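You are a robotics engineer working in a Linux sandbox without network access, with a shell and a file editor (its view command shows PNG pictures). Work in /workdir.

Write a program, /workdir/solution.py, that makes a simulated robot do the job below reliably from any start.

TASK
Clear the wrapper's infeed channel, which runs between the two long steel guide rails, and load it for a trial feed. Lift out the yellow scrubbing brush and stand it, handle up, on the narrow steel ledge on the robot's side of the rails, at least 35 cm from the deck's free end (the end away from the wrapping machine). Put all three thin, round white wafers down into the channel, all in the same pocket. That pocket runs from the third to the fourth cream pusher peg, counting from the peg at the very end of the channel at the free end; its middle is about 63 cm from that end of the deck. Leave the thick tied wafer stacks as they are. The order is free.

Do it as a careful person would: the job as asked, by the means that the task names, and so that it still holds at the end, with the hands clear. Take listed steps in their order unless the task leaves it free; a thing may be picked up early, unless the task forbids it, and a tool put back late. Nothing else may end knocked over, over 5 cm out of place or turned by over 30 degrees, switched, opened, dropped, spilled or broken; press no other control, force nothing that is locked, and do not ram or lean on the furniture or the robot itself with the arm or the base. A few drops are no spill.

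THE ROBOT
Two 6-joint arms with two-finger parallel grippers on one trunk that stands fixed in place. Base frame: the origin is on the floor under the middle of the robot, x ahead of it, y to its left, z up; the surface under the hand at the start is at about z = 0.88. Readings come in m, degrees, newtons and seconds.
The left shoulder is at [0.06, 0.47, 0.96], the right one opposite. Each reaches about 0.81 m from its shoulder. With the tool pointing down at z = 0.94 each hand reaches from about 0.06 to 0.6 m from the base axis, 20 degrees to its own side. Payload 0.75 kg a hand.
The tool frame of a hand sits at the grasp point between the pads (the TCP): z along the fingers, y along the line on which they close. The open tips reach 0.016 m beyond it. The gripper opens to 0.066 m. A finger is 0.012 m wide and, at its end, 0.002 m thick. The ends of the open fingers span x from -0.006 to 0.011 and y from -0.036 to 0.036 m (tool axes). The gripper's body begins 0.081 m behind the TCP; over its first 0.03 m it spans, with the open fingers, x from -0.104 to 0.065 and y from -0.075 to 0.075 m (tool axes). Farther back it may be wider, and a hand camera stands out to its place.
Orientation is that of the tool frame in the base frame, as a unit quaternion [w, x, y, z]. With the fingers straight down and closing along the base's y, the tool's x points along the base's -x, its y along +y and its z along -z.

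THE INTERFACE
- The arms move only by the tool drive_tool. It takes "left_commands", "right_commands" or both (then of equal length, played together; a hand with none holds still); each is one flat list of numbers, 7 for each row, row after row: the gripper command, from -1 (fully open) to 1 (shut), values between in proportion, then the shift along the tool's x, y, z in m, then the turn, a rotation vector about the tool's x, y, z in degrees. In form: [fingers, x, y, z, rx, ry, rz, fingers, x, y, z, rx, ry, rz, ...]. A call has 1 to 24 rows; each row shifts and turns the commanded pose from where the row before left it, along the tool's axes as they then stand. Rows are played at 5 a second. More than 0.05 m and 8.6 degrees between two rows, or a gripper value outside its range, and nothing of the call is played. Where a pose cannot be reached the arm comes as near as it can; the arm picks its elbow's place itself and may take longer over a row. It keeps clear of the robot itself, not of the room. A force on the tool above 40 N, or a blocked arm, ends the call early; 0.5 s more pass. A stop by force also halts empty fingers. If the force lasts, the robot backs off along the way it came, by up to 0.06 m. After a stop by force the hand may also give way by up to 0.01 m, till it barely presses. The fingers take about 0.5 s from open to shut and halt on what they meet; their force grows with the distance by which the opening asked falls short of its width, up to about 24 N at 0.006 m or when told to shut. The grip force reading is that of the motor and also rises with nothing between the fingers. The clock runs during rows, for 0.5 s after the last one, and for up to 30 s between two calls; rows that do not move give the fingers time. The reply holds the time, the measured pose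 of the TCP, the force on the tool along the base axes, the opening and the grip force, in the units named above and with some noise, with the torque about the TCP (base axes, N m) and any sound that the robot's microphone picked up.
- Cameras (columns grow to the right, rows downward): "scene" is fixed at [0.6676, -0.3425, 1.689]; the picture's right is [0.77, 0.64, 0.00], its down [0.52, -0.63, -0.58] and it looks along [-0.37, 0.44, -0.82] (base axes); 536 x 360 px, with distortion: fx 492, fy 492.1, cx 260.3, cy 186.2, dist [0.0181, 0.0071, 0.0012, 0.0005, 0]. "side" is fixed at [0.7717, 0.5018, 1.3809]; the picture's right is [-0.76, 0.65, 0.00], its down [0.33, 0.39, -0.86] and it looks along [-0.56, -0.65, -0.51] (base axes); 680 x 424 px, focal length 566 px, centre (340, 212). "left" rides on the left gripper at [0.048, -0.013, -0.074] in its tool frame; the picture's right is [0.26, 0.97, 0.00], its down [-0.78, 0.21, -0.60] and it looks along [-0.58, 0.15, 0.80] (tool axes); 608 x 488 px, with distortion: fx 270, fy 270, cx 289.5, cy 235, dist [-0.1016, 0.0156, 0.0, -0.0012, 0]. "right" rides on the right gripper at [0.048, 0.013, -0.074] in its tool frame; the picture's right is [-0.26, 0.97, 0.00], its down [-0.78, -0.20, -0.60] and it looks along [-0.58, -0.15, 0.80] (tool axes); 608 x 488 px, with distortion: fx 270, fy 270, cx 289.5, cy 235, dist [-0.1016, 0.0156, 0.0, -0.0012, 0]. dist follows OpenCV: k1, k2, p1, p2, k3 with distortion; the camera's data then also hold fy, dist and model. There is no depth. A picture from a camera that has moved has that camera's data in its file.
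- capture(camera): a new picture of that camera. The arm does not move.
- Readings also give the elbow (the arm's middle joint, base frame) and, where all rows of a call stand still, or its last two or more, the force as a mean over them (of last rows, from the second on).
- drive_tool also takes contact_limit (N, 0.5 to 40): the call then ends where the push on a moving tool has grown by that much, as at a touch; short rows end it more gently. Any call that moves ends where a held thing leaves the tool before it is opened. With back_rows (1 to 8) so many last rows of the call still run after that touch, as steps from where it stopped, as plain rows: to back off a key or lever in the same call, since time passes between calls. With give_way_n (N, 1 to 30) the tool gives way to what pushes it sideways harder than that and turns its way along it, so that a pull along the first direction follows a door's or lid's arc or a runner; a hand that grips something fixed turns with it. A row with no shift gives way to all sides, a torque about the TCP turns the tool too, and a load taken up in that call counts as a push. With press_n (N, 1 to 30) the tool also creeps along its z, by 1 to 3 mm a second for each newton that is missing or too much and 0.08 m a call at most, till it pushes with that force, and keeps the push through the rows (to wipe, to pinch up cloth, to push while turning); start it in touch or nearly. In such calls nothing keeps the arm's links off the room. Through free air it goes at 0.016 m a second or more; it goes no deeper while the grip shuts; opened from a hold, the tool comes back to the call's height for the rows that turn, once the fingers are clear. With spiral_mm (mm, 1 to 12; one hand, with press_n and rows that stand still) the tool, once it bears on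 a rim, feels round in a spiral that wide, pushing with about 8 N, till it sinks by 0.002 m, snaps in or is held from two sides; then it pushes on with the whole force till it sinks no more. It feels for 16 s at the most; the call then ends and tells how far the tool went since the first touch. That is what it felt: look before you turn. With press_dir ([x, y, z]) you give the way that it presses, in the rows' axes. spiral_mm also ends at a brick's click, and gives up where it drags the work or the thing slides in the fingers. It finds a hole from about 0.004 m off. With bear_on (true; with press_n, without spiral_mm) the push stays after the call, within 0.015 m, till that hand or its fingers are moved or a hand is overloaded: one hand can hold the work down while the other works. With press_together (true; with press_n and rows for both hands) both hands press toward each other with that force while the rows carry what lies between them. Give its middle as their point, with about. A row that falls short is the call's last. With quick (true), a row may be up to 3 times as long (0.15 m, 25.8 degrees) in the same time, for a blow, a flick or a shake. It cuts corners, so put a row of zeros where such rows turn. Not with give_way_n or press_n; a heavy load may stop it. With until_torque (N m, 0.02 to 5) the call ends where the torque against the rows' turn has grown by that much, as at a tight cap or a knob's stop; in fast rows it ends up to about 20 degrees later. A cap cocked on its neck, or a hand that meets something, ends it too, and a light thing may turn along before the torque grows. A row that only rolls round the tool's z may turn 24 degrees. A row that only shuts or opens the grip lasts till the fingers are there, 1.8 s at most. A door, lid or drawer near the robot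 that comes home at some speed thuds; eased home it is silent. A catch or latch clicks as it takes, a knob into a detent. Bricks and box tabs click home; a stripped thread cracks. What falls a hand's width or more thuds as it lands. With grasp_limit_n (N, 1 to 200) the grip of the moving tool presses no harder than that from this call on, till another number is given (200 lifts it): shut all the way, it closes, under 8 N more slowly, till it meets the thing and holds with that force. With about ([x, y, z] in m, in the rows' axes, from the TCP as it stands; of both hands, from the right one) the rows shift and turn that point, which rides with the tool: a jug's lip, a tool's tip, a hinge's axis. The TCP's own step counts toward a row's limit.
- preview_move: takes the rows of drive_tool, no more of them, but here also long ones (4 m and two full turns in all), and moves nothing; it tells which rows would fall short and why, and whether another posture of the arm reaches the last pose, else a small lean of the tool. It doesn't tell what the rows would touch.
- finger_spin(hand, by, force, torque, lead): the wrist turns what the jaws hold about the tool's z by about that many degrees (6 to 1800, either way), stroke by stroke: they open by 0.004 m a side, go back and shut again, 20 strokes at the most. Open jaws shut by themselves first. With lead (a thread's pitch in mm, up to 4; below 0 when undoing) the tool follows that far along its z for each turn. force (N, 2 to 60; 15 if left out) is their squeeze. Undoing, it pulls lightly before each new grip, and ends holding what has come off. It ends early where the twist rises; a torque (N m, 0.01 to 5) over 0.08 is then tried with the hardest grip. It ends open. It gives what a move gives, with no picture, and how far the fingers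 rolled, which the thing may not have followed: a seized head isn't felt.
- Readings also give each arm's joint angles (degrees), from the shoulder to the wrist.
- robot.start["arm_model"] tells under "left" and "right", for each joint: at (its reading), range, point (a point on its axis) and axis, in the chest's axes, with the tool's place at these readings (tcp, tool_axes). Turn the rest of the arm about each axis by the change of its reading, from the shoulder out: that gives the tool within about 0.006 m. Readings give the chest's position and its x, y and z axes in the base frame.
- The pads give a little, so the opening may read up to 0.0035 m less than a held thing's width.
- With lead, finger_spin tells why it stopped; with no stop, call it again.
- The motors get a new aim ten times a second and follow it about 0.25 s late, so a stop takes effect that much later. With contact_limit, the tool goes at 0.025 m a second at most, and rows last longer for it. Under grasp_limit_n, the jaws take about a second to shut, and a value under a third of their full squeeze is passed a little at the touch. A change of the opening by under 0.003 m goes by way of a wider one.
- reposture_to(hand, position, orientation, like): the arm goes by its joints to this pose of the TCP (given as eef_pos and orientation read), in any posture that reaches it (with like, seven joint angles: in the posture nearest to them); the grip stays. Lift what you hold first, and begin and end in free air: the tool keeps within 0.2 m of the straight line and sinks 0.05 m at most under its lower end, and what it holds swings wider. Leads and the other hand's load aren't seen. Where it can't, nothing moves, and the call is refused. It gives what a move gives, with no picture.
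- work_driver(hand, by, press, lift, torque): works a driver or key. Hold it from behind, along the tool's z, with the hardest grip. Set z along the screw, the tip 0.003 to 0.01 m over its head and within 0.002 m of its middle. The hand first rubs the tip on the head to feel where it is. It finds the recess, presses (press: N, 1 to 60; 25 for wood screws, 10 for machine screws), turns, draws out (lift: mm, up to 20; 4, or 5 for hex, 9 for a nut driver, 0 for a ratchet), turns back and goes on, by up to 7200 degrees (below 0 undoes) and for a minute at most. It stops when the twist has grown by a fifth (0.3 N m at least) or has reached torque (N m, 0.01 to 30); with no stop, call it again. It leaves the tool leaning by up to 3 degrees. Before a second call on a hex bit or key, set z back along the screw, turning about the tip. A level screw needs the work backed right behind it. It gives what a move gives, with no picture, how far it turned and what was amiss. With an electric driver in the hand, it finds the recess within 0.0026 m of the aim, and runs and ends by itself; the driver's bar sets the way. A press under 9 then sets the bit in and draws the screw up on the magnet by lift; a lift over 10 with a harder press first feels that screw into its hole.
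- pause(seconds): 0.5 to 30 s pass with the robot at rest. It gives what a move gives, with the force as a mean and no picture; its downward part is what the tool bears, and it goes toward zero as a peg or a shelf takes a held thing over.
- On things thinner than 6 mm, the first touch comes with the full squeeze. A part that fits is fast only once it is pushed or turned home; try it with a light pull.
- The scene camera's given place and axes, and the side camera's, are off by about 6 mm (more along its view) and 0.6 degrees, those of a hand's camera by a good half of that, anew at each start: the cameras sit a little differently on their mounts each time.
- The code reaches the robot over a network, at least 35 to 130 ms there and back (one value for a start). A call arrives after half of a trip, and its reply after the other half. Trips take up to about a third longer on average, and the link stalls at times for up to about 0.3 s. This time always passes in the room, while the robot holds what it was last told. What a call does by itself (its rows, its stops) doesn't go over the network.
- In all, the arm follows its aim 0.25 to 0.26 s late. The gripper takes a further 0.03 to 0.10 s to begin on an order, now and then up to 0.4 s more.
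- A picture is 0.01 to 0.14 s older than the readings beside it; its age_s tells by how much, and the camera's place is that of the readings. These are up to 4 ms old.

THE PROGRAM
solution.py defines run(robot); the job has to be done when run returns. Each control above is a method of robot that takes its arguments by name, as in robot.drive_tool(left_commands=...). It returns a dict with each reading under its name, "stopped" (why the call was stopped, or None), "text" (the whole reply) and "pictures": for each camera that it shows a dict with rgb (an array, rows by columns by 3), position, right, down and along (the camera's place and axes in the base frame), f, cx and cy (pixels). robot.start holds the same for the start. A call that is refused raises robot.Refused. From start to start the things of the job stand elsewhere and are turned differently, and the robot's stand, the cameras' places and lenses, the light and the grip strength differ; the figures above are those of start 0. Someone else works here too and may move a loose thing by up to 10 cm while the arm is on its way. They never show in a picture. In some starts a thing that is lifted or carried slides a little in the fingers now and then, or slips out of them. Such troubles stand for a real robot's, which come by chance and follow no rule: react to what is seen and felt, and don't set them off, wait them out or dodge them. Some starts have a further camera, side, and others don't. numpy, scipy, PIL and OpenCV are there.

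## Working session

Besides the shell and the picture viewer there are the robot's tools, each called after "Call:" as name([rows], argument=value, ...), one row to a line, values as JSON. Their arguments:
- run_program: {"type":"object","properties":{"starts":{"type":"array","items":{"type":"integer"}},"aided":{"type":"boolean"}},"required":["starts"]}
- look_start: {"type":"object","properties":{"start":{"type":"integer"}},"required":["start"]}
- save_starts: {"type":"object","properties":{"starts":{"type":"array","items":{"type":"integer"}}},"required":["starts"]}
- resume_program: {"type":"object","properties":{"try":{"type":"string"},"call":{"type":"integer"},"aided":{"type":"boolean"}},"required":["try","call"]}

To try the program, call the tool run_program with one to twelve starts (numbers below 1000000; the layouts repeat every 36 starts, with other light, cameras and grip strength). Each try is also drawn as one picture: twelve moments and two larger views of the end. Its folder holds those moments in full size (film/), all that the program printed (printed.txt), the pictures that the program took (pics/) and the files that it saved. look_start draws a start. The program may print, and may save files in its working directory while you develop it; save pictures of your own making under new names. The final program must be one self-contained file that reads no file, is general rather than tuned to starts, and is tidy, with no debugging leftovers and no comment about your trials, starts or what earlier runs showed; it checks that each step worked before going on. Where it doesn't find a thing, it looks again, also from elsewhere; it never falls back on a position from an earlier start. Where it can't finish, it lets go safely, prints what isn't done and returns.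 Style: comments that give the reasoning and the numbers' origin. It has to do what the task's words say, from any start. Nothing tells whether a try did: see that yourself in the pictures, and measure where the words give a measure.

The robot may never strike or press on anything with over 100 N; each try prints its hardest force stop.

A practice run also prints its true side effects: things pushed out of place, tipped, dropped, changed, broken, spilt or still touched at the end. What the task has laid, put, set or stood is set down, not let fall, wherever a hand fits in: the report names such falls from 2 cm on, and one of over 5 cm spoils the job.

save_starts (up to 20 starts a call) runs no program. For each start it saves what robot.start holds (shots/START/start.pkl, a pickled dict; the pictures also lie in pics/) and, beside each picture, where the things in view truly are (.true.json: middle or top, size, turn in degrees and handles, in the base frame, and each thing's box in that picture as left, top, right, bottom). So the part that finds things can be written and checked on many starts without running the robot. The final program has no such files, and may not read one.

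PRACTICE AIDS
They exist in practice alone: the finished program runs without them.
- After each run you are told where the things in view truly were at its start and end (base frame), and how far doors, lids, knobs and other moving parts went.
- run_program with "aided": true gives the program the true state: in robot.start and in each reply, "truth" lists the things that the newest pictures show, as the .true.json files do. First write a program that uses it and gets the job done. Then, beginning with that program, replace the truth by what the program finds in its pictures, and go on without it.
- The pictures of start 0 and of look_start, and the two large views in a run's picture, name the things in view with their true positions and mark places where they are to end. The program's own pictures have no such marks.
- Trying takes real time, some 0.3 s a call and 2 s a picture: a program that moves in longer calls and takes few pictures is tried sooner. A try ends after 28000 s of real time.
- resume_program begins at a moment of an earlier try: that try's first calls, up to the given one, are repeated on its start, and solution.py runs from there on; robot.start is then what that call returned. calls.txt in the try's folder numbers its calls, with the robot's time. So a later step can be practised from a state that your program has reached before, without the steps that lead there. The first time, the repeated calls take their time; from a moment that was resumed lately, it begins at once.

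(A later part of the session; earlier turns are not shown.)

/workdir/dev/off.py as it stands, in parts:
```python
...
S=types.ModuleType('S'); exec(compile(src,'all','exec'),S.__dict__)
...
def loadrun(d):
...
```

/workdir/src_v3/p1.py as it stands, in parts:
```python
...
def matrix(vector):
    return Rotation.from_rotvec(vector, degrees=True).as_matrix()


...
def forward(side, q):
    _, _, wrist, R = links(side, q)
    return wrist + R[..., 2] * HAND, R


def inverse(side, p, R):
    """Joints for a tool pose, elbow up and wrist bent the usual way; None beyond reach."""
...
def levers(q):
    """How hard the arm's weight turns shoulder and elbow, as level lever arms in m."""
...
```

```bash
cd /workdir/dev; python3 - <<'E'
from off import *
J,V,log=loadrun('027_start574')
for n,k,r in log:
    if 245<=n<=264:
        name=[x for x in k if x.endswith('commands')][0].split('_')[0]
        print(n,name,len(k[name+'_commands'])//7,'p',r[name+'_eef_pos'],'q',r[name+'_joint angles'],'F',r[name+'_contact_force'],r['stopped'])
    if n in (253,254): print(r['text'][:300],'...',r['text'][-500:])
print([n for n in V if n>240])
E
```

```text
245 left 8 p [0.6269, 0.2795, 1.018] q [21.6, 34.8, 0.0, 50.2, -9.6, 71.8, -125.7] F [-19.2, 9.2, -7.7] None
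247 left 23 p [0.3249, 0.4717, 1.2199] q [-1.3, -23.5, 0.0, 83.9, 1.3, 99.4, -0.6] F [10.0, 0.3, 12.0] None
248 right 17 p [0.4323, -0.1193, 1.0847] q [48.1, 22.0, 0.0, 56.9, -12.4, 87.0, 47.2] F [-14.7, -17.2, -11.5] None
250 right 7 p [0.4835, -0.3051, 1.0992] q [24.5, 20.4, 0.0, 54.8, -7.5, 103.7, 24.9] F [2.4, 1.7, -7.6] None
252 right 11 p [0.3422, -0.4689, 1.2243] q [0.4, -19.9, 0.0, 80.0, -0.3, 100.0, 0.0] F [10.8, 2.0, 13.6] None
253 left 15 p [0.4768, 0.1469, 1.0841] q [35.2, 30.3, 0.0, 42.3, 6.9, 96.4, 31.8] F [-21.4, 15.8, -11.2] None
clock: 441.9
left_eef_pos: [0.4768, 0.1469, 1.0841]
left_orientation: [0.048, 0.041, 0.993, -0.102]
left_contact_force: [-21.4, 15.8, -11.2]
left_moment: [0.34, 0.27, -0.05]
left_grip_width: 0.0657
left_grasp_force: 0.0
left_joint angles: [35.2, 30.3, 0.0, 42.3, 6.9, 96.4, 31.8]
left_elbow: [0.2249, ... w: [0.2249, 0.3532, 1.1892]
right_eef_pos: [0.3409, -0.4691, 1.224]
right_orientation: [0.174, -0.001, 0.985, -0.001]
right_contact_force: [10.3, 0.5, 12.6]
right_moment: [-0.06, 0.4, -0.05]
right_grip_width: 0.0662
right_grasp_force: 0.0
right_joint angles: [0.3, -20.2, 0.0, 80.3, -0.2, 99.9, 0.0]
right_elbow: [0.013, -0.472, 1.2627]
left joints allow a turn about the tool's z of: [200.0, -140.0]
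chest position: [0.0002, 0.0, 0.96]
chest axes: [[1.0, 0.0, 0.0], [0.0, 1.0, 0.0], [0.0, 0.0, 1.0]]
254 left 8 p [0.4549, 0.1591, 1.1147] q [35.8, 26.2, 0.0, 42.8, 6.0, 100.5, 32.0] F [-7.8, 4.7, -12.5] None
clock: 444.1
left_eef_pos: [0.4549, 0.1591, 1.1147]
left_orientation: [0.047, 0.047, 0.993, -0.093]
left_contact_force: [-7.8, 4.7, -12.5]
left_moment: [-0.2, -0.27, -0.02]
left_grip_width: 0.0657
left_grasp_force: 0.1
left_joint angles: [35.8, 26.2, 0.0, 42.8, 6.0, 100.5, 32.0]
left_elbow: [0.2097, ... : [0.2097, 0.3627, 1.2029]
right_eef_pos: [0.3408, -0.4692, 1.2238]
right_orientation: [0.174, -0.001, 0.985, -0.001]
right_contact_force: [8.5, 1.1, 10.2]
right_moment: [-0.04, 0.29, -0.03]
right_grip_width: 0.0662
right_grasp_force: 0.1
right_joint angles: [0.3, -20.2, 0.0, 80.4, -0.2, 99.8, 0.0]
right_elbow: [0.013, -0.472, 1.2627]
left joints allow a turn about the tool's z of: [200.0, -140.0]
chest position: [0.0002, 0.0, 0.96]
chest axes: [[1.0, 0.0, 0.0], [0.0, 1.0, 0.0], [0.0, 0.0, 1.0]]
255 left 7 p [0.4261, 0.1769, 1.1511] q [36.6, 20.0, 0.0, 45.3, 5.2, 103.8, 32.7] F [-2.7, 3.7, -11.6] None
256 left 13 p [0.3342, 0.4712, 1.2211] q [-0.5, -21.6, 0.0, 82.1, 0.4, 99.5, -0.1] F [11.5, -1.3, 13.9] None
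257 right 17 p [0.4324, -0.1211, 1.0832] q [48.0, 21.4, 0.0, 58.1, -12.5, 86.2, 46.9] F [-11.5, -12.5, -5.7] None
259 right 7 p [0.4838, -0.3041, 1.098] q [24.7, 20.6, 0.0, 54.7, -7.8, 103.7, 25.2] F [-1.3, 0.8, -9.4] None
261 right 11 p [0.3407, -0.469, 1.223] q [0.6, -20.2, 0.0, 80.5, -0.6, 99.8, 0.3] F [10.9, 1.3, 14.5] None
262 left 15 p [0.4745, 0.1446, 1.0824] q [35.8, 30.2, 0.0, 42.8, 6.3, 96.1, 32.2] F [-20.4, 15.7, -12.4] None
263 left 8 p [0.4527, 0.1546, 1.1189] q [36.7, 26.5, 0.0, 41.5, 5.3, 100.9, 32.5] F [-12.7, 9.6, -12.1] None
264 left 7 p [0.4269, 0.1694, 1.1494] q [37.6, 21.4, 0.0, 43.5, 4.3, 104.2, 32.7] F [-10.4, 9.0, -13.8] None
[246, 249, 251, 258, 260, 267, 269, 272, 277, 279]
```

```bash
cd /workdir/dev; python3 - <<'E'
from off import *
from scipy.spatial.transform import Rotation as Ro
J,V,log=loadrun('027_start574')
st=J.robot.start
P={}
for a in J.arms:
    q=np.delete(st[a.name+'_joint angles'],2); P[a.name]=S.forward(a.side,q+S.SAG*S.levers(q))
for n,k,r in log:
    name=[x for x in k if x.endswith('commands')][0].split('_')[0]; side=1 if name=='left' else -1
    p,R=P[name]
    for row in np.reshape(k[name+'_commands'],(-1,7)):
        p=p+R@row[1:4]; R=R@S.matrix(row[4:])
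    P[name]=p,R
    q=S.inverse(side,p,R); qa=np.delete(r[name+'_joint angles'],2)
    if q is None or q[2]<38 or n in range(247,257): print(n,name,'cmd',None if q is None else q.round(1),'act',qa,'dp',((np.array(r[name+'_eef_pos'])-p)*1000).round())
E
```

```text
16 left cmd [  44.6   36.2   31.7   -1.8   96.3 -165.5] act [  44.9   36.4   33.4   -2.1   95.7 -165.3] dp [ -2.  -1. -12.]
32 right cmd [  44.7   37.4   29.5   -1.7   97.3 -165.8] act [  44.9   38.    30.7   -2.2   96.9 -165.8] dp [  1.   0. -12.]
34 right cmd [ 20.   28.7  36.9   1.  114.7 -14.3] act [ 20.4  31.4  37.1   0.3 114.5 -14.8] dp [  6.   4. -23.]
42 left cmd [ 26.2  37.2  30.8 -14.8  85.2 106.3] act [ 26.   37.4  32.7 -14.5  84.5 106.2] dp [  0.   1. -13.]
50 left cmd [12.3 46.2 32.5 20.8 62.7 90. ] act [12.3 46.3 35.1 20.6 61.8 89.5] dp [ -2.   1. -18.]
69 left cmd [  0.1  34.   29.2 -12.8 118.1 -66.7] act [ -0.1  33.5  31.9 -12.5 117.1 -66.3] dp [-1.  1. -9.]
211 left cmd [ 46.5  43.6  34.2  11.8  87.4 106.2] act [ 46.2  44.   36.2  12.   87.  105.7] dp [  0.   5. -15.]
247 left cmd [  0.2 -18.5  73.3  -0.1 105.6  -0.9] act [ -1.3 -23.5  83.9   1.3  99.4  -0.6] dp [ -9.   2. -28.]
248 right cmd [ 48.   21.1  56.7 -12.2  86.3  47. ] act [ 48.1  22.   56.9 -12.4  87.   47.2] dp [-1. -1. -9.]
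250 right cmd [ 24.1  17.6  54.5  -7.3 103.7  24.6] act [ 24.5  20.4  54.8  -7.5 103.7  24.9] dp [  5.   4. -23.]
252 right cmd [ -0.5 -21.7  80.6   0.5  99.5  -0.4] act [  0.4 -19.9  80.   -0.3 100.    0. ] dp [ 7.  2. -6.]
253 left cmd [ 35.6  38.1  24.5   7.1 107.4  32.3] act [35.2 30.3 42.3  6.9 96.4 31.8] dp [ -3.   6. -18.]
254 left cmd [ 35.7  34.8  20.9   6.6 114.   32.4] act [ 35.8  26.2  42.8   6.  100.5  32. ] dp [ -2.  -0. -31.]
255 left cmd [ 36.5  27.9  24.4   5.6 116.7  32.5] act [ 36.6  20.   45.3   5.2 103.8  32.7] dp [  0.  -0. -34.]
256 left cmd [  0.9 -16.7  71.4  -1.2 105.4  -1. ] act [ -0.5 -21.6  82.1   0.4  99.5  -0.1] dp [-10.   1. -29.]
262 left cmd [ 35.8  38.9  23.4   6.9 107.7  32.4] act [35.8 30.2 42.8  6.3 96.1 32.2] dp [ -6.   6. -18.]
263 left cmd [ 36.5  35.3  20.7   5.7 113.8  32.7] act [ 36.7  26.5  41.5   5.3 100.9  32.5] dp [ -3.   1. -23.]
264 left cmd [ 37.7  30.7  21.2   4.7 117.7  32.9] act [ 37.6  21.4  43.5   4.3 104.2  32.7] dp [ -1.   2. -27.]
271 left cmd [ 36.   39.3  23.    6.7 107.8  32.4] act [36.1 31.4 40.7  6.2 96.9 32.5] dp [ -4.   3. -16.]
273 left cmd [ 14.8  41.4  16.4   4.3 127.2  14.7] act [ 14.1  31.2  41.6   4.9 112.3  14.6] dp [ -4.   3. -30.]
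281 left cmd [ 35.8  40.6  20.2   6.9 109.5  32.6] act [35.4 30.7 42.3  6.4 96.2 31.7] dp [ -3.   7. -20.]
282 left cmd [ 36.1  37.5  16.9   5.9 115.7  32.4] act [ 36.2  28.1  40.6   5.3 101.6  32. ] dp [ -1.   0. -30.]
```

```bash
cd /workdir/dev; cat > t31.py <<'E'
from off import *
J,V,log=loadrun(sys.argv[1]); lo,hi=int(sys.argv[2]),int(sys.argv[3])
st=J.robot.start
P={}
for a in J.arms:
    q=np.delete(st[a.name+'_joint angles'],2); P[a.name]=S.forward(a.side,q+S.SAG*S.levers(q))
for n,k,r in log:
    name=[x for x in k if x.endswith('commands')][0].split('_')[0]; side=1 if name=='left' else -1
    p,R=P[name]; qs=[]
    for row in np.reshape(k[name+'_commands'],(-1,7)):
        p=p+R@row[1:4]; R=R@S.matrix(row[4:]); qs.append(S.inverse(side,p,R))
    P[name]=p,R
    q=qs[-1]; qa=np.delete(r[name+'_joint angles'],2)
    extra=[l for l in r['text'].split('\n') if ':' not in l or not l.startswith(('left','right','clock','chest'))]
    if lo<=n<=hi: print(n,name[0],'cmd',None if q is None else q.round(1),'d',(qa-q).round(1),'dp',((np.array(r[name+'_eef_pos'])-p)*1000).round(),'minq2 %.0f minq4 %.0f'%(min(x[2] for x in qs),min(x[4] for x in qs)),extra)
E
python3 t31.py 027_start574 205 247 | cut -c1-230
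```

```text
205 l cmd [  49.2   34.8   77.4   22.2   31.6 -115.4] d [-0.3  0.1  0.9  0.8 -0.1 -1.1] dp [-1.  4. -7.] minq2 77 minq4 32 []
206 l cmd [  49.3   31.1   75.2   20.2   34.7 -112.9] d [-0.2  3.1  1.4  1.  -0.5 -1.2] dp [ -3.   5. -42.] minq2 75 minq4 32 []
207 l cmd [  51.9   22.6   81.7   16.4   37.  -107.2] d [-0.4  3.   0.1  0.7 -0.3 -1.2] dp [  3.   1. -30.] minq2 76 minq4 35 []
209 l cmd [-13.3  15.2  49.1   4.3 106.4 -12.6] d [ 0.2  2.6  0.9 -0.4 -0.3 -0.4] dp [  8.   2. -25.] minq2 49 minq4 40 []
211 l cmd [ 46.5  43.6  34.2  11.8  87.4 106.2] d [-0.3  0.4  2.   0.2 -0.4 -0.5] dp [  0.   5. -15.] minq2 34 minq4 87 []
213 l cmd [51.6 28.5 67.8 -4.  50.  86. ] d [-0.3  2.6  1.   0.6 -0.4 -0.3] dp [  0.   3. -34.] minq2 35 minq4 50 []
215 l cmd [53.6 37.4 65.5 -5.7 45.2 89.7] d [-0.3  0.8  0.8  0.7  0.1 -0.5] dp [ -2.   5. -16.] minq2 65 minq4 45 []
216 l cmd [53.6 34.4 67.1 -5.7 45.2 89.7] d [-0.2  3.3  0.3  0.1 -0.1  0. ] dp [ -1.   3. -37.] minq2 67 minq4 45 []
217 l cmd [53.6 34.4 65.8 -5.7 45.2 89.7] d [-0.1  3.2  1.   0.2  0.   0. ] dp [ -3.   5. -41.] minq2 66 minq4 45 []
218 l cmd [53.1 37.2 67.1 -5.7 45.2 89.7] d [-0.2  0.4  1.2  0.6 -0.7 -0.7] dp [ -2.   3. -11.] minq2 67 minq4 45 []
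220 l cmd [53.1 37.9 68.1 -5.9 43.4 89.9] d [-0.2 -0.   1.2  0.7 -0.9 -0.7] dp [-2.  3. -7.] minq2 67 minq4 43 []
221 l cmd [53.1 38.4 68.7 -6.  42.4 90.1] d [-0.2 -0.5  0.9  0.7 -1.1 -0.8] dp [-0.  1.  0.] minq2 68 minq4 42 []
222 l cmd [54.  35.  70.1 -6.5 41.8 90.9] d [-0.5  2.4  0.5  0.1 -0.5 -0. ] dp [  2.   5. -27.] minq2 70 minq4 42 []
223 l cmd [54.1 34.5 71.1 -6.6 41.4 91.1] d [-0.4  2.5  0.1  0.1 -0.1 -0. ] dp [  1.   4. -27.] minq2 71 minq4 41 []
224 l cmd [53.8 34.3 71.5 -6.4 41.2 90.8] d [-0.1  2.4  0.1 -0.1 -0.2  0.3] dp [ -1.   3. -27.] minq2 71 minq4 41 []
225 l cmd [53.3 36.4 70.2 -5.8 41.5 90.2] d [ 0.3  0.3  1.6 -0.1 -0.7  0.2] dp [ -6.   3. -12.] minq2 70 minq4 42 []
226 l cmd [53.5 33.1 68.6 -5.5 44.7 89.8] d [-0.1  3.   1.5  0.1 -0.6 -0. ] dp [ -4.   5. -42.] minq2 69 minq4 42 []
227 l cmd [51.6 27.6 68.8 -3.9 50.  86.9] d [ 0.1  3.   1.3  0.5 -0.6 -0.2] dp [ -3.   1. -40.] minq2 69 minq4 45 []
229 l cmd [ 76.5  38.1  73.5 -80.7  71.8  18. ] d [-0.2  0.7  0.3  1.  -0.4  0.3] dp [  1.   2. -11.] minq2 69 minq4 50 []
230 l cmd [ 76.5  46.3  75.9 -84.4  69.5  29.3] d [-0.2  0.1  0.9  0.6 -0.2  0.2] dp [ 0.  5. -8.] minq2 74 minq4 70 []
231 l cmd [ 72.3  48.2  71.3 -85.5  66.7  26.4] d [ 0.1  0.7  1.   0.5 -0.1  0.4] dp [ -2.   5. -15.] minq2 71 minq4 67 []
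232 l cmd [ 72.8  45.3  72.6 -85.5  66.7  26.4] d [-0.3  3.1  0.4  0.4 -0.3  0.3] dp [  1.   5. -34.] minq2 73 minq4 67 []
233 l cmd [ 72.8  43.8  72.3 -84.4  67.2  24.7] d [-0.2  3.   0.9  0.2 -0.6  0.5] dp [  0.   4. -36.] minq2 72 minq4 67 []
234 l cmd [ 73.8  48.   73.6 -85.5  67.9  28. ] d [-0.2  0.6  0.2  0.7 -0.3 -0.1] dp [  0.   3. -10.] minq2 73 minq4 67 []
235 l cmd [ 39.7   2.  112.9 -20.7  29.  -59.7] d [ 0.   2.2  0.5 -0.2 -0.2  0.3] dp [ -2.   1. -21.] minq2 43 minq4 29 []
236 l cmd [  14.7   42.5   42.2    9.5   58.9 -108.7] d [ 0.1  0.5  1.8  0.1 -0.8 -0.7] dp [ -2.  -1. -16.] minq2 42 minq4 25 []
238 l cmd [  15.7   43.1   44.7    9.6   56.3 -108.1] d [-0.5  0.3  0.1 -0.2  0.2 -0.2] dp [ 1.  6. -5.] minq2 44 minq4 56 []
239 l cmd [  16.    43.5   43.6    9.6   56.3 -108.1] d [-0.6  0.1  0.8 -0.1  0.3 -0. ] dp [-1.  7. -8.] minq2 44 minq4 56 []
240 l cmd [  16.1   43.7   44.8    9.6   56.3 -108.1] d [-0.5 -0.2 -0.  -0.2 -0.1 -0. ] dp [2. 6. 3.] minq2 45 minq4 56 []
241 l cmd [  18.1   45.9   48.1    8.9   50.5 -106.8] d [-0.8 -0.8 -0.2  0.1  0.5  0.3] dp [ 2.  9. 10.] minq2 45 minq4 51 []
242 l cmd [  18.1   45.9   48.1    8.9   50.5 -106.8] d [-0.8 -0.9 -0.2  0.4  0.7  0.8] dp [ 2.  8. 11.] minq2 48 minq4 51 []
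243 l cmd [  14.7   40.7   52.2   11.8   49.6 -111.3] d [-0.1  0.9  5.9  1.5 -6.  -0.7] dp [ -3.   2. -40.] minq2 49 minq4 50 []
244 l cmd [  14.1   33.9   53.9   11.    55.3 -110.4] d [-0.2  0.1  7.4  1.4 -6.8 -0.9] dp [ -2.   2. -40.] minq2 53 minq4 51 []
245 l cmd [  22.1   38.3   39.7   -9.8   79.3 -128.5] d [-0.5 -3.5 10.5  0.2 -7.5  2.8] dp [ -4.   6. -21.] minq2 40 minq4 58 []
247 l cmd [  0.2 -18.5  73.3  -0.1 105.6  -0.9] d [-1.5 -5.  10.6  1.4 -6.2  0.3] dp [ -9.   2. -28.] minq2 38 minq4 81 []
```

```bash
cd /workdir/dev; python3 - <<'E'
from off import *
J,V,log=loadrun('027_start574')
for n,k,r in log:
    if 239<=n<=244:
        print(n,'clock',r['clock'],r['stopped'],[x for x in r['text'].split('\n') if not x.startswith(('right','chest','left_elbow','clock'))])
        if n in (243,): print(np.reshape(k['left_commands'],(-1,7)).round(4))
E
cat > t32.py <<'E'
from off import *
# where does the robot's commanded pose part from the dead-reckoned one?  joint misses > 5 deg
for d in sorted(glob.glob('/workdir/runs/02[1-9]_*')+glob.glob('/workdir/runs/03*')):
    try: J,V,log=loadrun(d)
    except FileNotFoundError: continue
    st=J.robot.start; P={}; out=[]
    for a in J.arms:
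        q=np.delete(st[a.name+'_joint angles'],2); P[a.name]=S.forward(a.side,q+S.SAG*S.levers(q))
    last={}
    for n,k,r in log:
        name=[x for x in k if x.endswith('commands')][0].split('_')[0]; side=1 if name=='left' else -1
        p,R=P[name]
        for row in np.reshape(k[name+'_commands'],(-1,7)): p=p+R@row[1:4]; R=R@S.matrix(row[4:])
        P[name]=p,R; qa=np.delete(r[name+'_joint angles'],2)
        if r['stopped']: P[name]=S.forward(side,qa+S.SAG*S.levers(qa)); continue
        q=S.inverse(side,p,R)
        if q is None or np.abs(qa-q).max()>4.5: out.append(n)
        if np.abs(qa-S.PARK).max()<4: last[name]=((np.array(r[name+'_eef_pos'])-p)*1000).round()
    print(d.split('/')[-1],out[:6],len(out),*last.values())
E
python3 t32.py
```

```text
239 clock 410.9 None ['left_eef_pos: [0.6941, 0.2665, 0.986]', 'left_orientation: [0.267, 0.826, 0.469, 0.164]', 'left_contact_force: [-28.5, 9.8, 2.3]', 'left_moment: [0.37, 0.47, 0.07]', 'left_grip_width: 0.0036', 'left_grasp_force: 24.1', 'left_joint angles: [15.4, 43.6, 0.0, 44.4, 9.5, 56.6, -108.1]', "left joints allow a turn about the tool's z of: [60.0, -280.0]"]
240 clock 411.9 None ['left_eef_pos: [0.6935, 0.2647, 0.985]', 'left_orientation: [0.267, 0.827, 0.468, 0.164]', 'left_contact_force: [0.4, 2.6, 13.0]', 'left_moment: [0.04, -0.17, 0.19]', 'left_grip_width: 0.0035', 'left_grasp_force: 24.4', 'left_joint angles: [15.6, 43.5, 0.0, 44.8, 9.4, 56.2, -108.1]', "left joints allow a turn about the tool's z of: [60.0, -280.0]"]
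241 clock 414.1 None ['left_eef_pos: [0.6939, 0.2467, 0.9544]', 'left_orientation: [0.272, 0.823, 0.471, 0.164]', 'left_contact_force: [5.0, 1.7, 19.8]', 'left_moment: [0.17, 0.75, 0.21]', 'left_grip_width: 0.0044', 'left_grasp_force: 24.1', 'left_joint angles: [17.3, 45.1, 0.0, 47.9, 9.0, 51.0, -106.5]', "left joints allow a turn about the tool's z of: [60.0, -280.0]"]
242 clock 416.3 None ['left_eef_pos: [0.6932, 0.2465, 0.9551]', 'left_orientation: [0.273, 0.821, 0.475, 0.16]', 'left_contact_force: [1.3, 0.7, 1.4]', 'left_mean force: [2.19, -0.36, 1.9]', 'left_moment: [-0.19, -0.12, 0.08]', 'left_grip_width: 0.0044', 'left_grasp_force: 6.0', 'left_joint angles: [17.3, 45.0, 0.0, 47.9, 9.3, 51.2, -106.0]', "left hand out of reach, approached as far as the arm can: row 1 (row 1: the arm can't take that pose from this posture; short by 0.0 m and 3.0 degrees)", "left joints allow a turn about the tool's z of: [70.0, -280.0]"]
243 clock 419.3 None ['left_eef_pos: [0.69, 0.2733, 0.938]', 'left_orientation: [0.283, 0.817, 0.473, 0.167]', 'left_contact_force: [22.2, -7.7, -1.1]', 'left_moment: [0.1, 0.01, -0.02]', 'left_grip_width: 0.0204', 'left_grasp_force: 0.0', 'left_joint angles: [14.6, 41.6, 0.0, 58.1, 13.3, 43.6, -112.0]', "left joints allow a turn about the tool's z of: [60.0, -280.0]"]
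[[ 0.3636  0.006   0.0175 -0.027  -2.7384  0.3937  0.1022]
 [ 0.3636  0.0024 -0.001  -0.001   0.0083  0.0114  0.0077]
 [ 0.3636  0.0024 -0.001  -0.001   0.0084  0.0114  0.0077]
 [ 0.3636  0.0024 -0.001  -0.001   0.0084  0.0114  0.0077]
 [ 0.3636  0.0024 -0.001  -0.001   0.0084  0.0114  0.0077]
 [ 0.3636  0.0024 -0.001  -0.001   0.0084  0.0114  0.0077]
 [ 0.3636  0.0024 -0.001  -0.001   0.0084  0.0114  0.0077]
 [ 0.3636  0.0024 -0.001  -0.001   0.0084  0.0114  0.0076]
 [ 0.3636  0.0024 -0.001  -0.001   0.0085  0.0114  0.0076]
 [ 0.3636  0.0024 -0.001  -0.001   0.0085  0.0114  0.0076]
 [ 0.3636  0.0024 -0.001  -0.001   0.0085  0.0114  0.0076]
 [ 0.3636  0.      0.      0.      0.      0.      0.    ]]
244 clock 421.1 None ['left_eef_pos: [0.6678, 0.2864, 0.9903]', 'left_orientation: [0.279, 0.819, 0.473, 0.166]', 'left_contact_force: [25.9, -6.7, 1.3]', 'left_moment: [-0.17, -0.3, 0.07]', 'left_grip_width: 0.0204', 'left_grasp_force: 0.1', 'left_joint angles: [13.9, 34.0, 0.0, 61.3, 12.4, 48.5, -111.3]', "left joints allow a turn about the tool's z of: [60.0, -280.0]"]
021_start29 [] 0 [ 7. -5. -9.] [ 8. -0. -8.]
021_start32 [] 0 [ 8. -4. -6.] [ 8.  1. -9.]
021_start34 [] 0 [ 8.  2. -7.] [  3.   2. -10.]
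021_start41 [] 0 [ 7. -3. -7.] [ 7. -0. -5.]
021_start44 [] 0 [  4.  -3. -11.] [ 6.  2. -7.]
021_start5 [] 0 [ 4. -3. -8.] [ 5.  4. -4.]
021_start65 [] 0 [ 5. -2. -8.] [ 4.  1. -8.]
021_start8 [53] 1 [ 5. -1. -9.] [  6.   1. -10.]
022_start0 [] 0 [10. -1. -6.] [ 4.  0. -9.]
022_start13 [] 0 [  3.  -2. -12.] [ 5. -2. -9.]
022_start17 [] 0 [ 5.  3. -9.] [ 3.  1. -8.]
022_start23 [] 0 [ 5.  1. -5.] [ 6.  4. -7.]
022_start25 [] 0 [ 7. -2. -8.] [ 8.  3. -9.]
024_start1001 [] 0 [  4.   0. -12.] [ 6. -0. -9.]
025_start1001 [] 0 [ 5. -1. -9.] [ 5.  2. -7.]
025_start101 [] 0 [ 6.  1. -6.] [ 1.  1. -9.]
025_start12 [] 0 [ 6. -5. -7.] [  6.   2. -10.]
025_start32 [] 0 [ 2. -3. -8.] [ 6.  3. -7.]
025_start6 [] 0 [  4.  -2. -11.] [ 6.  2. -6.]
025_start65 [] 0 [ 5. -1. -8.] [  1.   3. -10.]
026_start364 [] 0 [ 6. -2. -5.] [ 6.  1. -6.]
026_start367 [145] 1 [ 8. -1. -9.] [ 4.  2. -4.]
026_start370 [] 0 [ 6. -1. -5.] [ 5.  3. -7.]
026_start371 [] 0 [ 5. -3. -9.] [ 8. -1. -7.]
026_start374 [] 0 [ 4. -1. -9.] [  6.  -0. -10.]
026_start378 [] 0 [ 7. -1. -9.] [ 7.  5. -7.]
026_start379 [] 0 [ 7. -1. -8.] [ 5.  1. -7.]
026_start380 [] 0 [ 4. -2. -7.] [ 3. -1. -5.]
026_start381 [204] 1 [ 6. -2. -6.] [  7.  -3. -10.]
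026_start384 [] 0 [ 6. -2. -7.] [ 5. -2. -7.]
026_start386 [] 0 [ 2. -2. -4.] [ 5.  1. -6.]
026_start387 [] 0 [ 7. -1. -7.] [ 5. -0. -9.]
027_start363 [242] 1 [ 8. -3. -6.] [ 5.  4. -6.]
027_start388 [] 0 [ 8. -0. -7.] [ 6.  2. -7.]
027_start391 [] 0 [ 5. -1. -9.] [ 4.  3. -6.]
027_start393 [] 0 [ 8.  2. -9.] [ 4.  1. -9.]
027_start395 [] 0 [ 6. -2. -5.] [  6.  -0. -11.]
027_start509 [] 0 [ 7. -2. -7.] [ 7.  3. -7.]
027_start536 [] 0 [ 6. -4. -7.] [ 6.  3. -8.]
027_start574 [243, 244, 245, 247, 253, 254] 19 [ -7.   2. -27.] [ 5.  2. -6.]
027_start617 [] 0 [ 5. -2. -6.] [ 3.  5. -7.]
027_start730 [] 0 [ 5. -1. -8.] [ 6.  2. -7.]
027_start851 [] 0 [ 3. -0. -6.] [ 6.  3. -6.]
027_start968 [] 0 [  5.  -1. -10.] [ 6.  2. -7.]
```

```bash
cd /workdir; ls; wc -l src/*.py; cat src/p2.py
```

```text
dev
pics
runs
shots
solution.py
solution_v2.py
solution_v3.py
src
src_v1
src_v2
src_v3
start0
  225 src/p1.py
  224 src/p2.py
  160 src/p3.py
  267 src/p4.py
   74 src/p5.py
  243 src/p6.py
  272 src/p7.py
  379 src/p8.py
   79 src/p9.py
 1923 total


# --------------------------------------------------------------------------
# One arm
# --------------------------------------------------------------------------

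# Calibration of an arm: offsets of the six joints (degrees), their flex under
# the arm's weight (degrees per m of lever), the camera's turn (degrees) and
# shift (m) on its mount, and the shoulder's shift (m). SPREAD is how far each is
# expected to stray: the task gives 2 to 6 degrees for the tool, mostly in the rolls.
OFFSET, FLEX, CAM_TURN, CAM_SHIFT, BASE = slice(0, 6), slice(6, 8), slice(8, 11), slice(11, 14), slice(14, 17)
SPREAD = np.array([1, 1, 1, 3, 1.5, 3, 1, 1, 0.4, 0.4, 0.4] + [0.0008] * 3 + [0.008, 0.004, 0.003])

# The soft joints rest short of their aim: by the sag (degrees per m of lever),
# and against the way they last moved by friction, which grows with the load.
SAG = np.array([0, -2.5, -1.7, 0, 0, 0])
FRICTION = np.array([0.19, 0.45, 0.0, 0.25, 0.25, 0.19])
LOAD_FRICTION = np.array([0, 1.25, 1.6, 0, 0, 0])
STRETCHED = 50      # with the elbow bent less than this, friction reads as 30 N or more


class Arm:
    """Moves one arm along joint paths, in terms of where the tool truly is."""

    def __init__(self, robot, name):
        self.robot, self.name = robot, name
        self.side = 1 if name == "left" else -1
        self.cal = np.zeros(len(SPREAD))
        self.cal_prior = np.zeros(len(SPREAD))
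        self.grip = -1.0
        self.load = None            # points on the thing in hand, in tool axes
        self.parted_at = None       # where the last such thing left the hand
        self.white_level = 0.0
        self.read(robot.start)
        self.resync()
        # The camera's nominal place and axes in the tool frame.
        picture = robot.start["pictures"][name]
        R = Rotation.from_quat(np.roll(robot.start[name + "_orientation"], -1)).as_matrix()
        self.eye = R.T @ (np.asarray(picture["position"]) - robot.start[name + "_eef_pos"])
        self.eye_axes = R.T @ picture_axes(picture)

    def read(self, reply):
        self.q = np.delete(reply[self.name + "_joint angles"], 2)
        self.width = reply[self.name + "_grip_width"]

    def resync(self):
        """After a stop the robot's aim is where the arm stands."""
        self.target = self.q.copy()
        self.sent = self.q + SAG * levers(self.q)
        self.way = np.zeros(6)
        self.bias = np.zeros(6)

    def error(self, q, cal):
        """True joint angles less their readings."""
        return cal[OFFSET] + levers(q) * np.r_[0, cal[FLEX], 0, 0, 0]

    def pose(self, q=None, cal=None):
        """True tool pose at these readings (by default the present ones)."""
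        q = self.q if q is None else q
        cal = self.cal if cal is None else cal
        p, R = forward(self.side, q + self.error(q, cal))
        return p + cal[BASE], R

    def solve(self, p, R):
        """Readings at which the tool truly has this pose, or None."""
        q = inverse(self.side, np.asarray(p) - self.cal[BASE], R)
        if q is None or np.any(q < Q_LOW) or np.any(q > Q_HIGH):
            return None
        return q - self.error(q - self.cal[OFFSET], self.cal)

    def solve_all(self, poses):
        """Joint path through the poses; None if one is out of reach or a joint would wrap round."""
        path = []
        for p, R in poses:
            q = self.solve(p, R)
            if q is None or (path and np.abs(q - path[-1]).max() > 90):
                return None
            path.append(q)
        return path

    def gap(self, q, skin, boxes):
        """Clearance of the hand (skin, in tool axes) and the forearm from the boxes."""
        p, R = self.pose(q)
        _, elbow, wrist, _ = links(self.side, q)
        return min(box_gap(p + skin @ R.T, boxes), box_gap(np.linspace(elbow, wrist, 6), boxes) - 0.045)

    def steps(self, a, b, shift, angle):
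        """Joint steps from a (left out) to b that each move the tool by no more than this."""
        for n in itertools.count(1):
            path = np.linspace(a, b, n + 1)
            p, R = forward(self.side, path)
            turns = rotvec(R[:-1].transpose(0, 2, 1) @ R[1:])
            if (np.linalg.norm(np.diff(p, axis=0), axis=1).max() < shift
                    and np.linalg.norm(turns, axis=1).max() < angle):
                return list(path[1:])

    def overshoot(self, q):
        """The aim at which the joints come to rest at q."""
        lever = levers(q)
        return q + SAG * lever + self.bias + self.way * (FRICTION + LOAD_FRICTION * np.abs(lever))

    def follow(self, path, grip=None, rest=1, touching=False, retries=2):
        """Drive through joint targets, aiming past them by sag and friction.

        The grip changes evenly on the way. In free air what is left of the miss
        is learnt; when touching, the miss is the push and is left alone.
        """
        before, sent = self.q, [self.sent]
        grips = np.linspace(self.grip, self.grip if grip is None else grip, len(path) + 1)[1:]
        rows = []
        for q, self.grip in zip(path, grips):
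            way, self.way = self.way, np.clip(self.way + (q - self.target) * 10, -1, 1)
            # A joint that turns back stands still till its slack is taken up, and the tool
            # would dip by centimetres meanwhile; so the slack is taken up first.
            turns_back = np.abs(self.way - way)[1:3].max() > 1 and np.abs(q - self.target)[1:3].max() > 1.5
            for stage in [self.target] * int(turns_back) + [q]:
                for step in self.steps(sent[-1], self.overshoot(stage), 0.049, 8.5):    # a row's limits
                    (p0, R0), (p1, R1) = forward(self.side, sent[-1]), forward(self.side, step)
                    rows.append([self.grip, *(R0.T @ (p1 - p0)), *rotvec(R0.T @ R1)])
                    sent.append(step)
            self.target = q
        rows += [[self.grip, 0, 0, 0, 0, 0, 0]] * rest
        for first in range(0, len(rows), 24):
            commands = [float(v) for row in rows[first:first + 24] for v in row]
            try:
                reply = self.robot.drive_tool(**{self.name + "_commands": commands})
            except self.robot.Refused as refusal:
                self.target = self.q.copy()
                raise Setback(f"the {self.name} arm refused a move: {refusal}") from refusal
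            self.read(reply)
            self.sent = sent[min(first + 24, len(sent) - 1)]
            if reply["stopped"]:
                self.resync()
                # In a stretched arm the joints' friction alone may read as the 40 N that stop a move.
                if retries and not touching and self.q[2] < STRETCHED and "force" in reply["stopped"]:
                    nearest = np.abs(np.array(path) - self.q).max(axis=1).argmin()
                    return self.follow(path[nearest:], rest=rest, retries=retries - 1)
                raise Setback(f"the {self.name} arm {reply['stopped']}")
        if not touching:
            miss = self.target - self.q
            if np.abs(miss).max() > 8:
                self.target = self.q.copy()
                raise Setback(f"the {self.name} arm fell short of its aim")
            self.bias += 0.5 * miss * ((np.abs(self.q - before) > 0.25) & (np.abs(self.way) > 0.99))

    def line(self, p, R=None, step=0.02, **how):
        """Straight move of the tool from its present aim, by step a row."""
        p0, R0 = self.pose(self.target)
        swing = np.zeros(3) if R is None else rotvec(R0.T @ R)
        n = int(max(1, np.ceil(np.linalg.norm(p - p0) / step), np.ceil(np.linalg.norm(swing) / 6)))
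        path = self.solve_all([(p0 + (p - p0) * t, R0 @ matrix(swing * t)) for t in np.arange(1, n + 1) / n])
        if path is None:
            raise Setback(f"the {self.name} arm cannot reach that far")
        self.follow(path, **how)

    def settle(self, tolerance=0.0015):
        """Nudge the first three joints till the tool is at its aim."""
        for _ in range(3):
            p = self.pose()[0]
            miss = self.pose(self.target)[0] - p
            if np.linalg.norm(miss) < tolerance:
                return
            slopes = (self.pose(self.q + np.eye(6)[:3])[0] - p).T
            # Damped by 1 mm a degree: along a stretched arm a small miss would take a large turn.
            nudge = np.r_[np.linalg.solve(slopes.T @ slopes + 1e-6 * np.eye(3), slopes.T @ miss), 0, 0, 0]
            nudge[np.abs(nudge) < 0.08] = 0
            self.bias += self.sent - self.overshoot(self.target) + 0.9 * nudge
            self.way = np.where(nudge, np.sign(nudge), self.way)
            self.follow([self.target], touching=True)

    def set_grip(self, grip, touching=False, rows=1):
        self.follow([self.target] * rows, grip=grip, rest=3, touching=touching)

    def let_go(self, grip):
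        """Open slowly, so that what is held settles rather than drops; and note where that was."""
        if self.load is not None:
            p, R = self.pose()
            self.parted_at, self.load = p + R @ self.load.mean(axis=0), None
        self.set_grip(grip, touching=True, rows=8)

    def touch_down(self, farthest):
        """Sink by small steps till the hand lags because its load is borne; then ease the push."""
        def lag():
            return self.pose()[0][2] - self.pose(self.target)[0][2]

        free = lag()
        for _ in range(round(farthest / 0.004)):
            self.line(self.pose(self.target)[0] - UP * 0.004, step=0.002, touching=True)
            if lag() > free + 0.006:        # friction alone holds it back by up to 4 mm
                self.line(self.pose()[0] - UP * 0.004, touching=True)
                break

    def lower(self, boxes):
        """Go straight down till the load, or else the hand, meets what is beneath."""
        p, R = self.pose(self.target)
        points, drop = p + np.vstack([hand_skin(self.width), self.load]) @ R.T, 0.0
        while drop < 0.12 and box_gap(points - UP * drop, boxes) > 0:
            drop += 0.003
        self.line(p - UP * max(0.0, drop - 0.02), step=0.005, touching=True)
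        self.touch_down(0.032)

    def withdraw(self, boxes):
        """Draw the hand 6 cm up and back, by the straight way that leaves most room."""
        p, R = self.pose(self.target)
        skin, options = hand_skin(self.width), []
        for back, near, length in itertools.product((0.5, 0, 1.5, 4), (0, 0.5, 1.5), (0.06, 0.035)):
            shift = unit(UP - R[:, 2] * back + unit(SHOULDER * [1, self.side, 1] - p) * near) * length
            path = self.solve_all([(p + shift * t, R) for t in (0.15, 0.3, 0.6, 1.0)])
            if path is not None:
                room = sum(min(self.gap(q, skin, boxes), 0.02) for q in path) + length - 0.004 * near
                options.append((-round(room, 3), len(options), shift))
        if options:
            self.line(p + min(options)[2], step=0.012)

    def travel(self, q, boxes, grip=None):
        """Go to q by the joints with an empty hand, arching over whatever is in the way."""
        skin = hand_skin(OPENING)
        wanted = min(0.03, self.gap(self.target, skin, boxes) - 0.004, self.gap(q, skin, boxes) - 0.004)
        for arch in (0, 6, 12, 20, 30, 45):
            path = np.array([self.target] + self.steps(self.target, q, 0.035, 7.5))
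            path[:, 1] -= arch * np.sin(np.linspace(0, np.pi, len(path)))
            if all(self.gap(step, skin, boxes) >= wanted for step in path[1:]):
                return self.follow(path[1:], grip=grip)
        raise Setback(f"the {self.name} arm has no free way")
```

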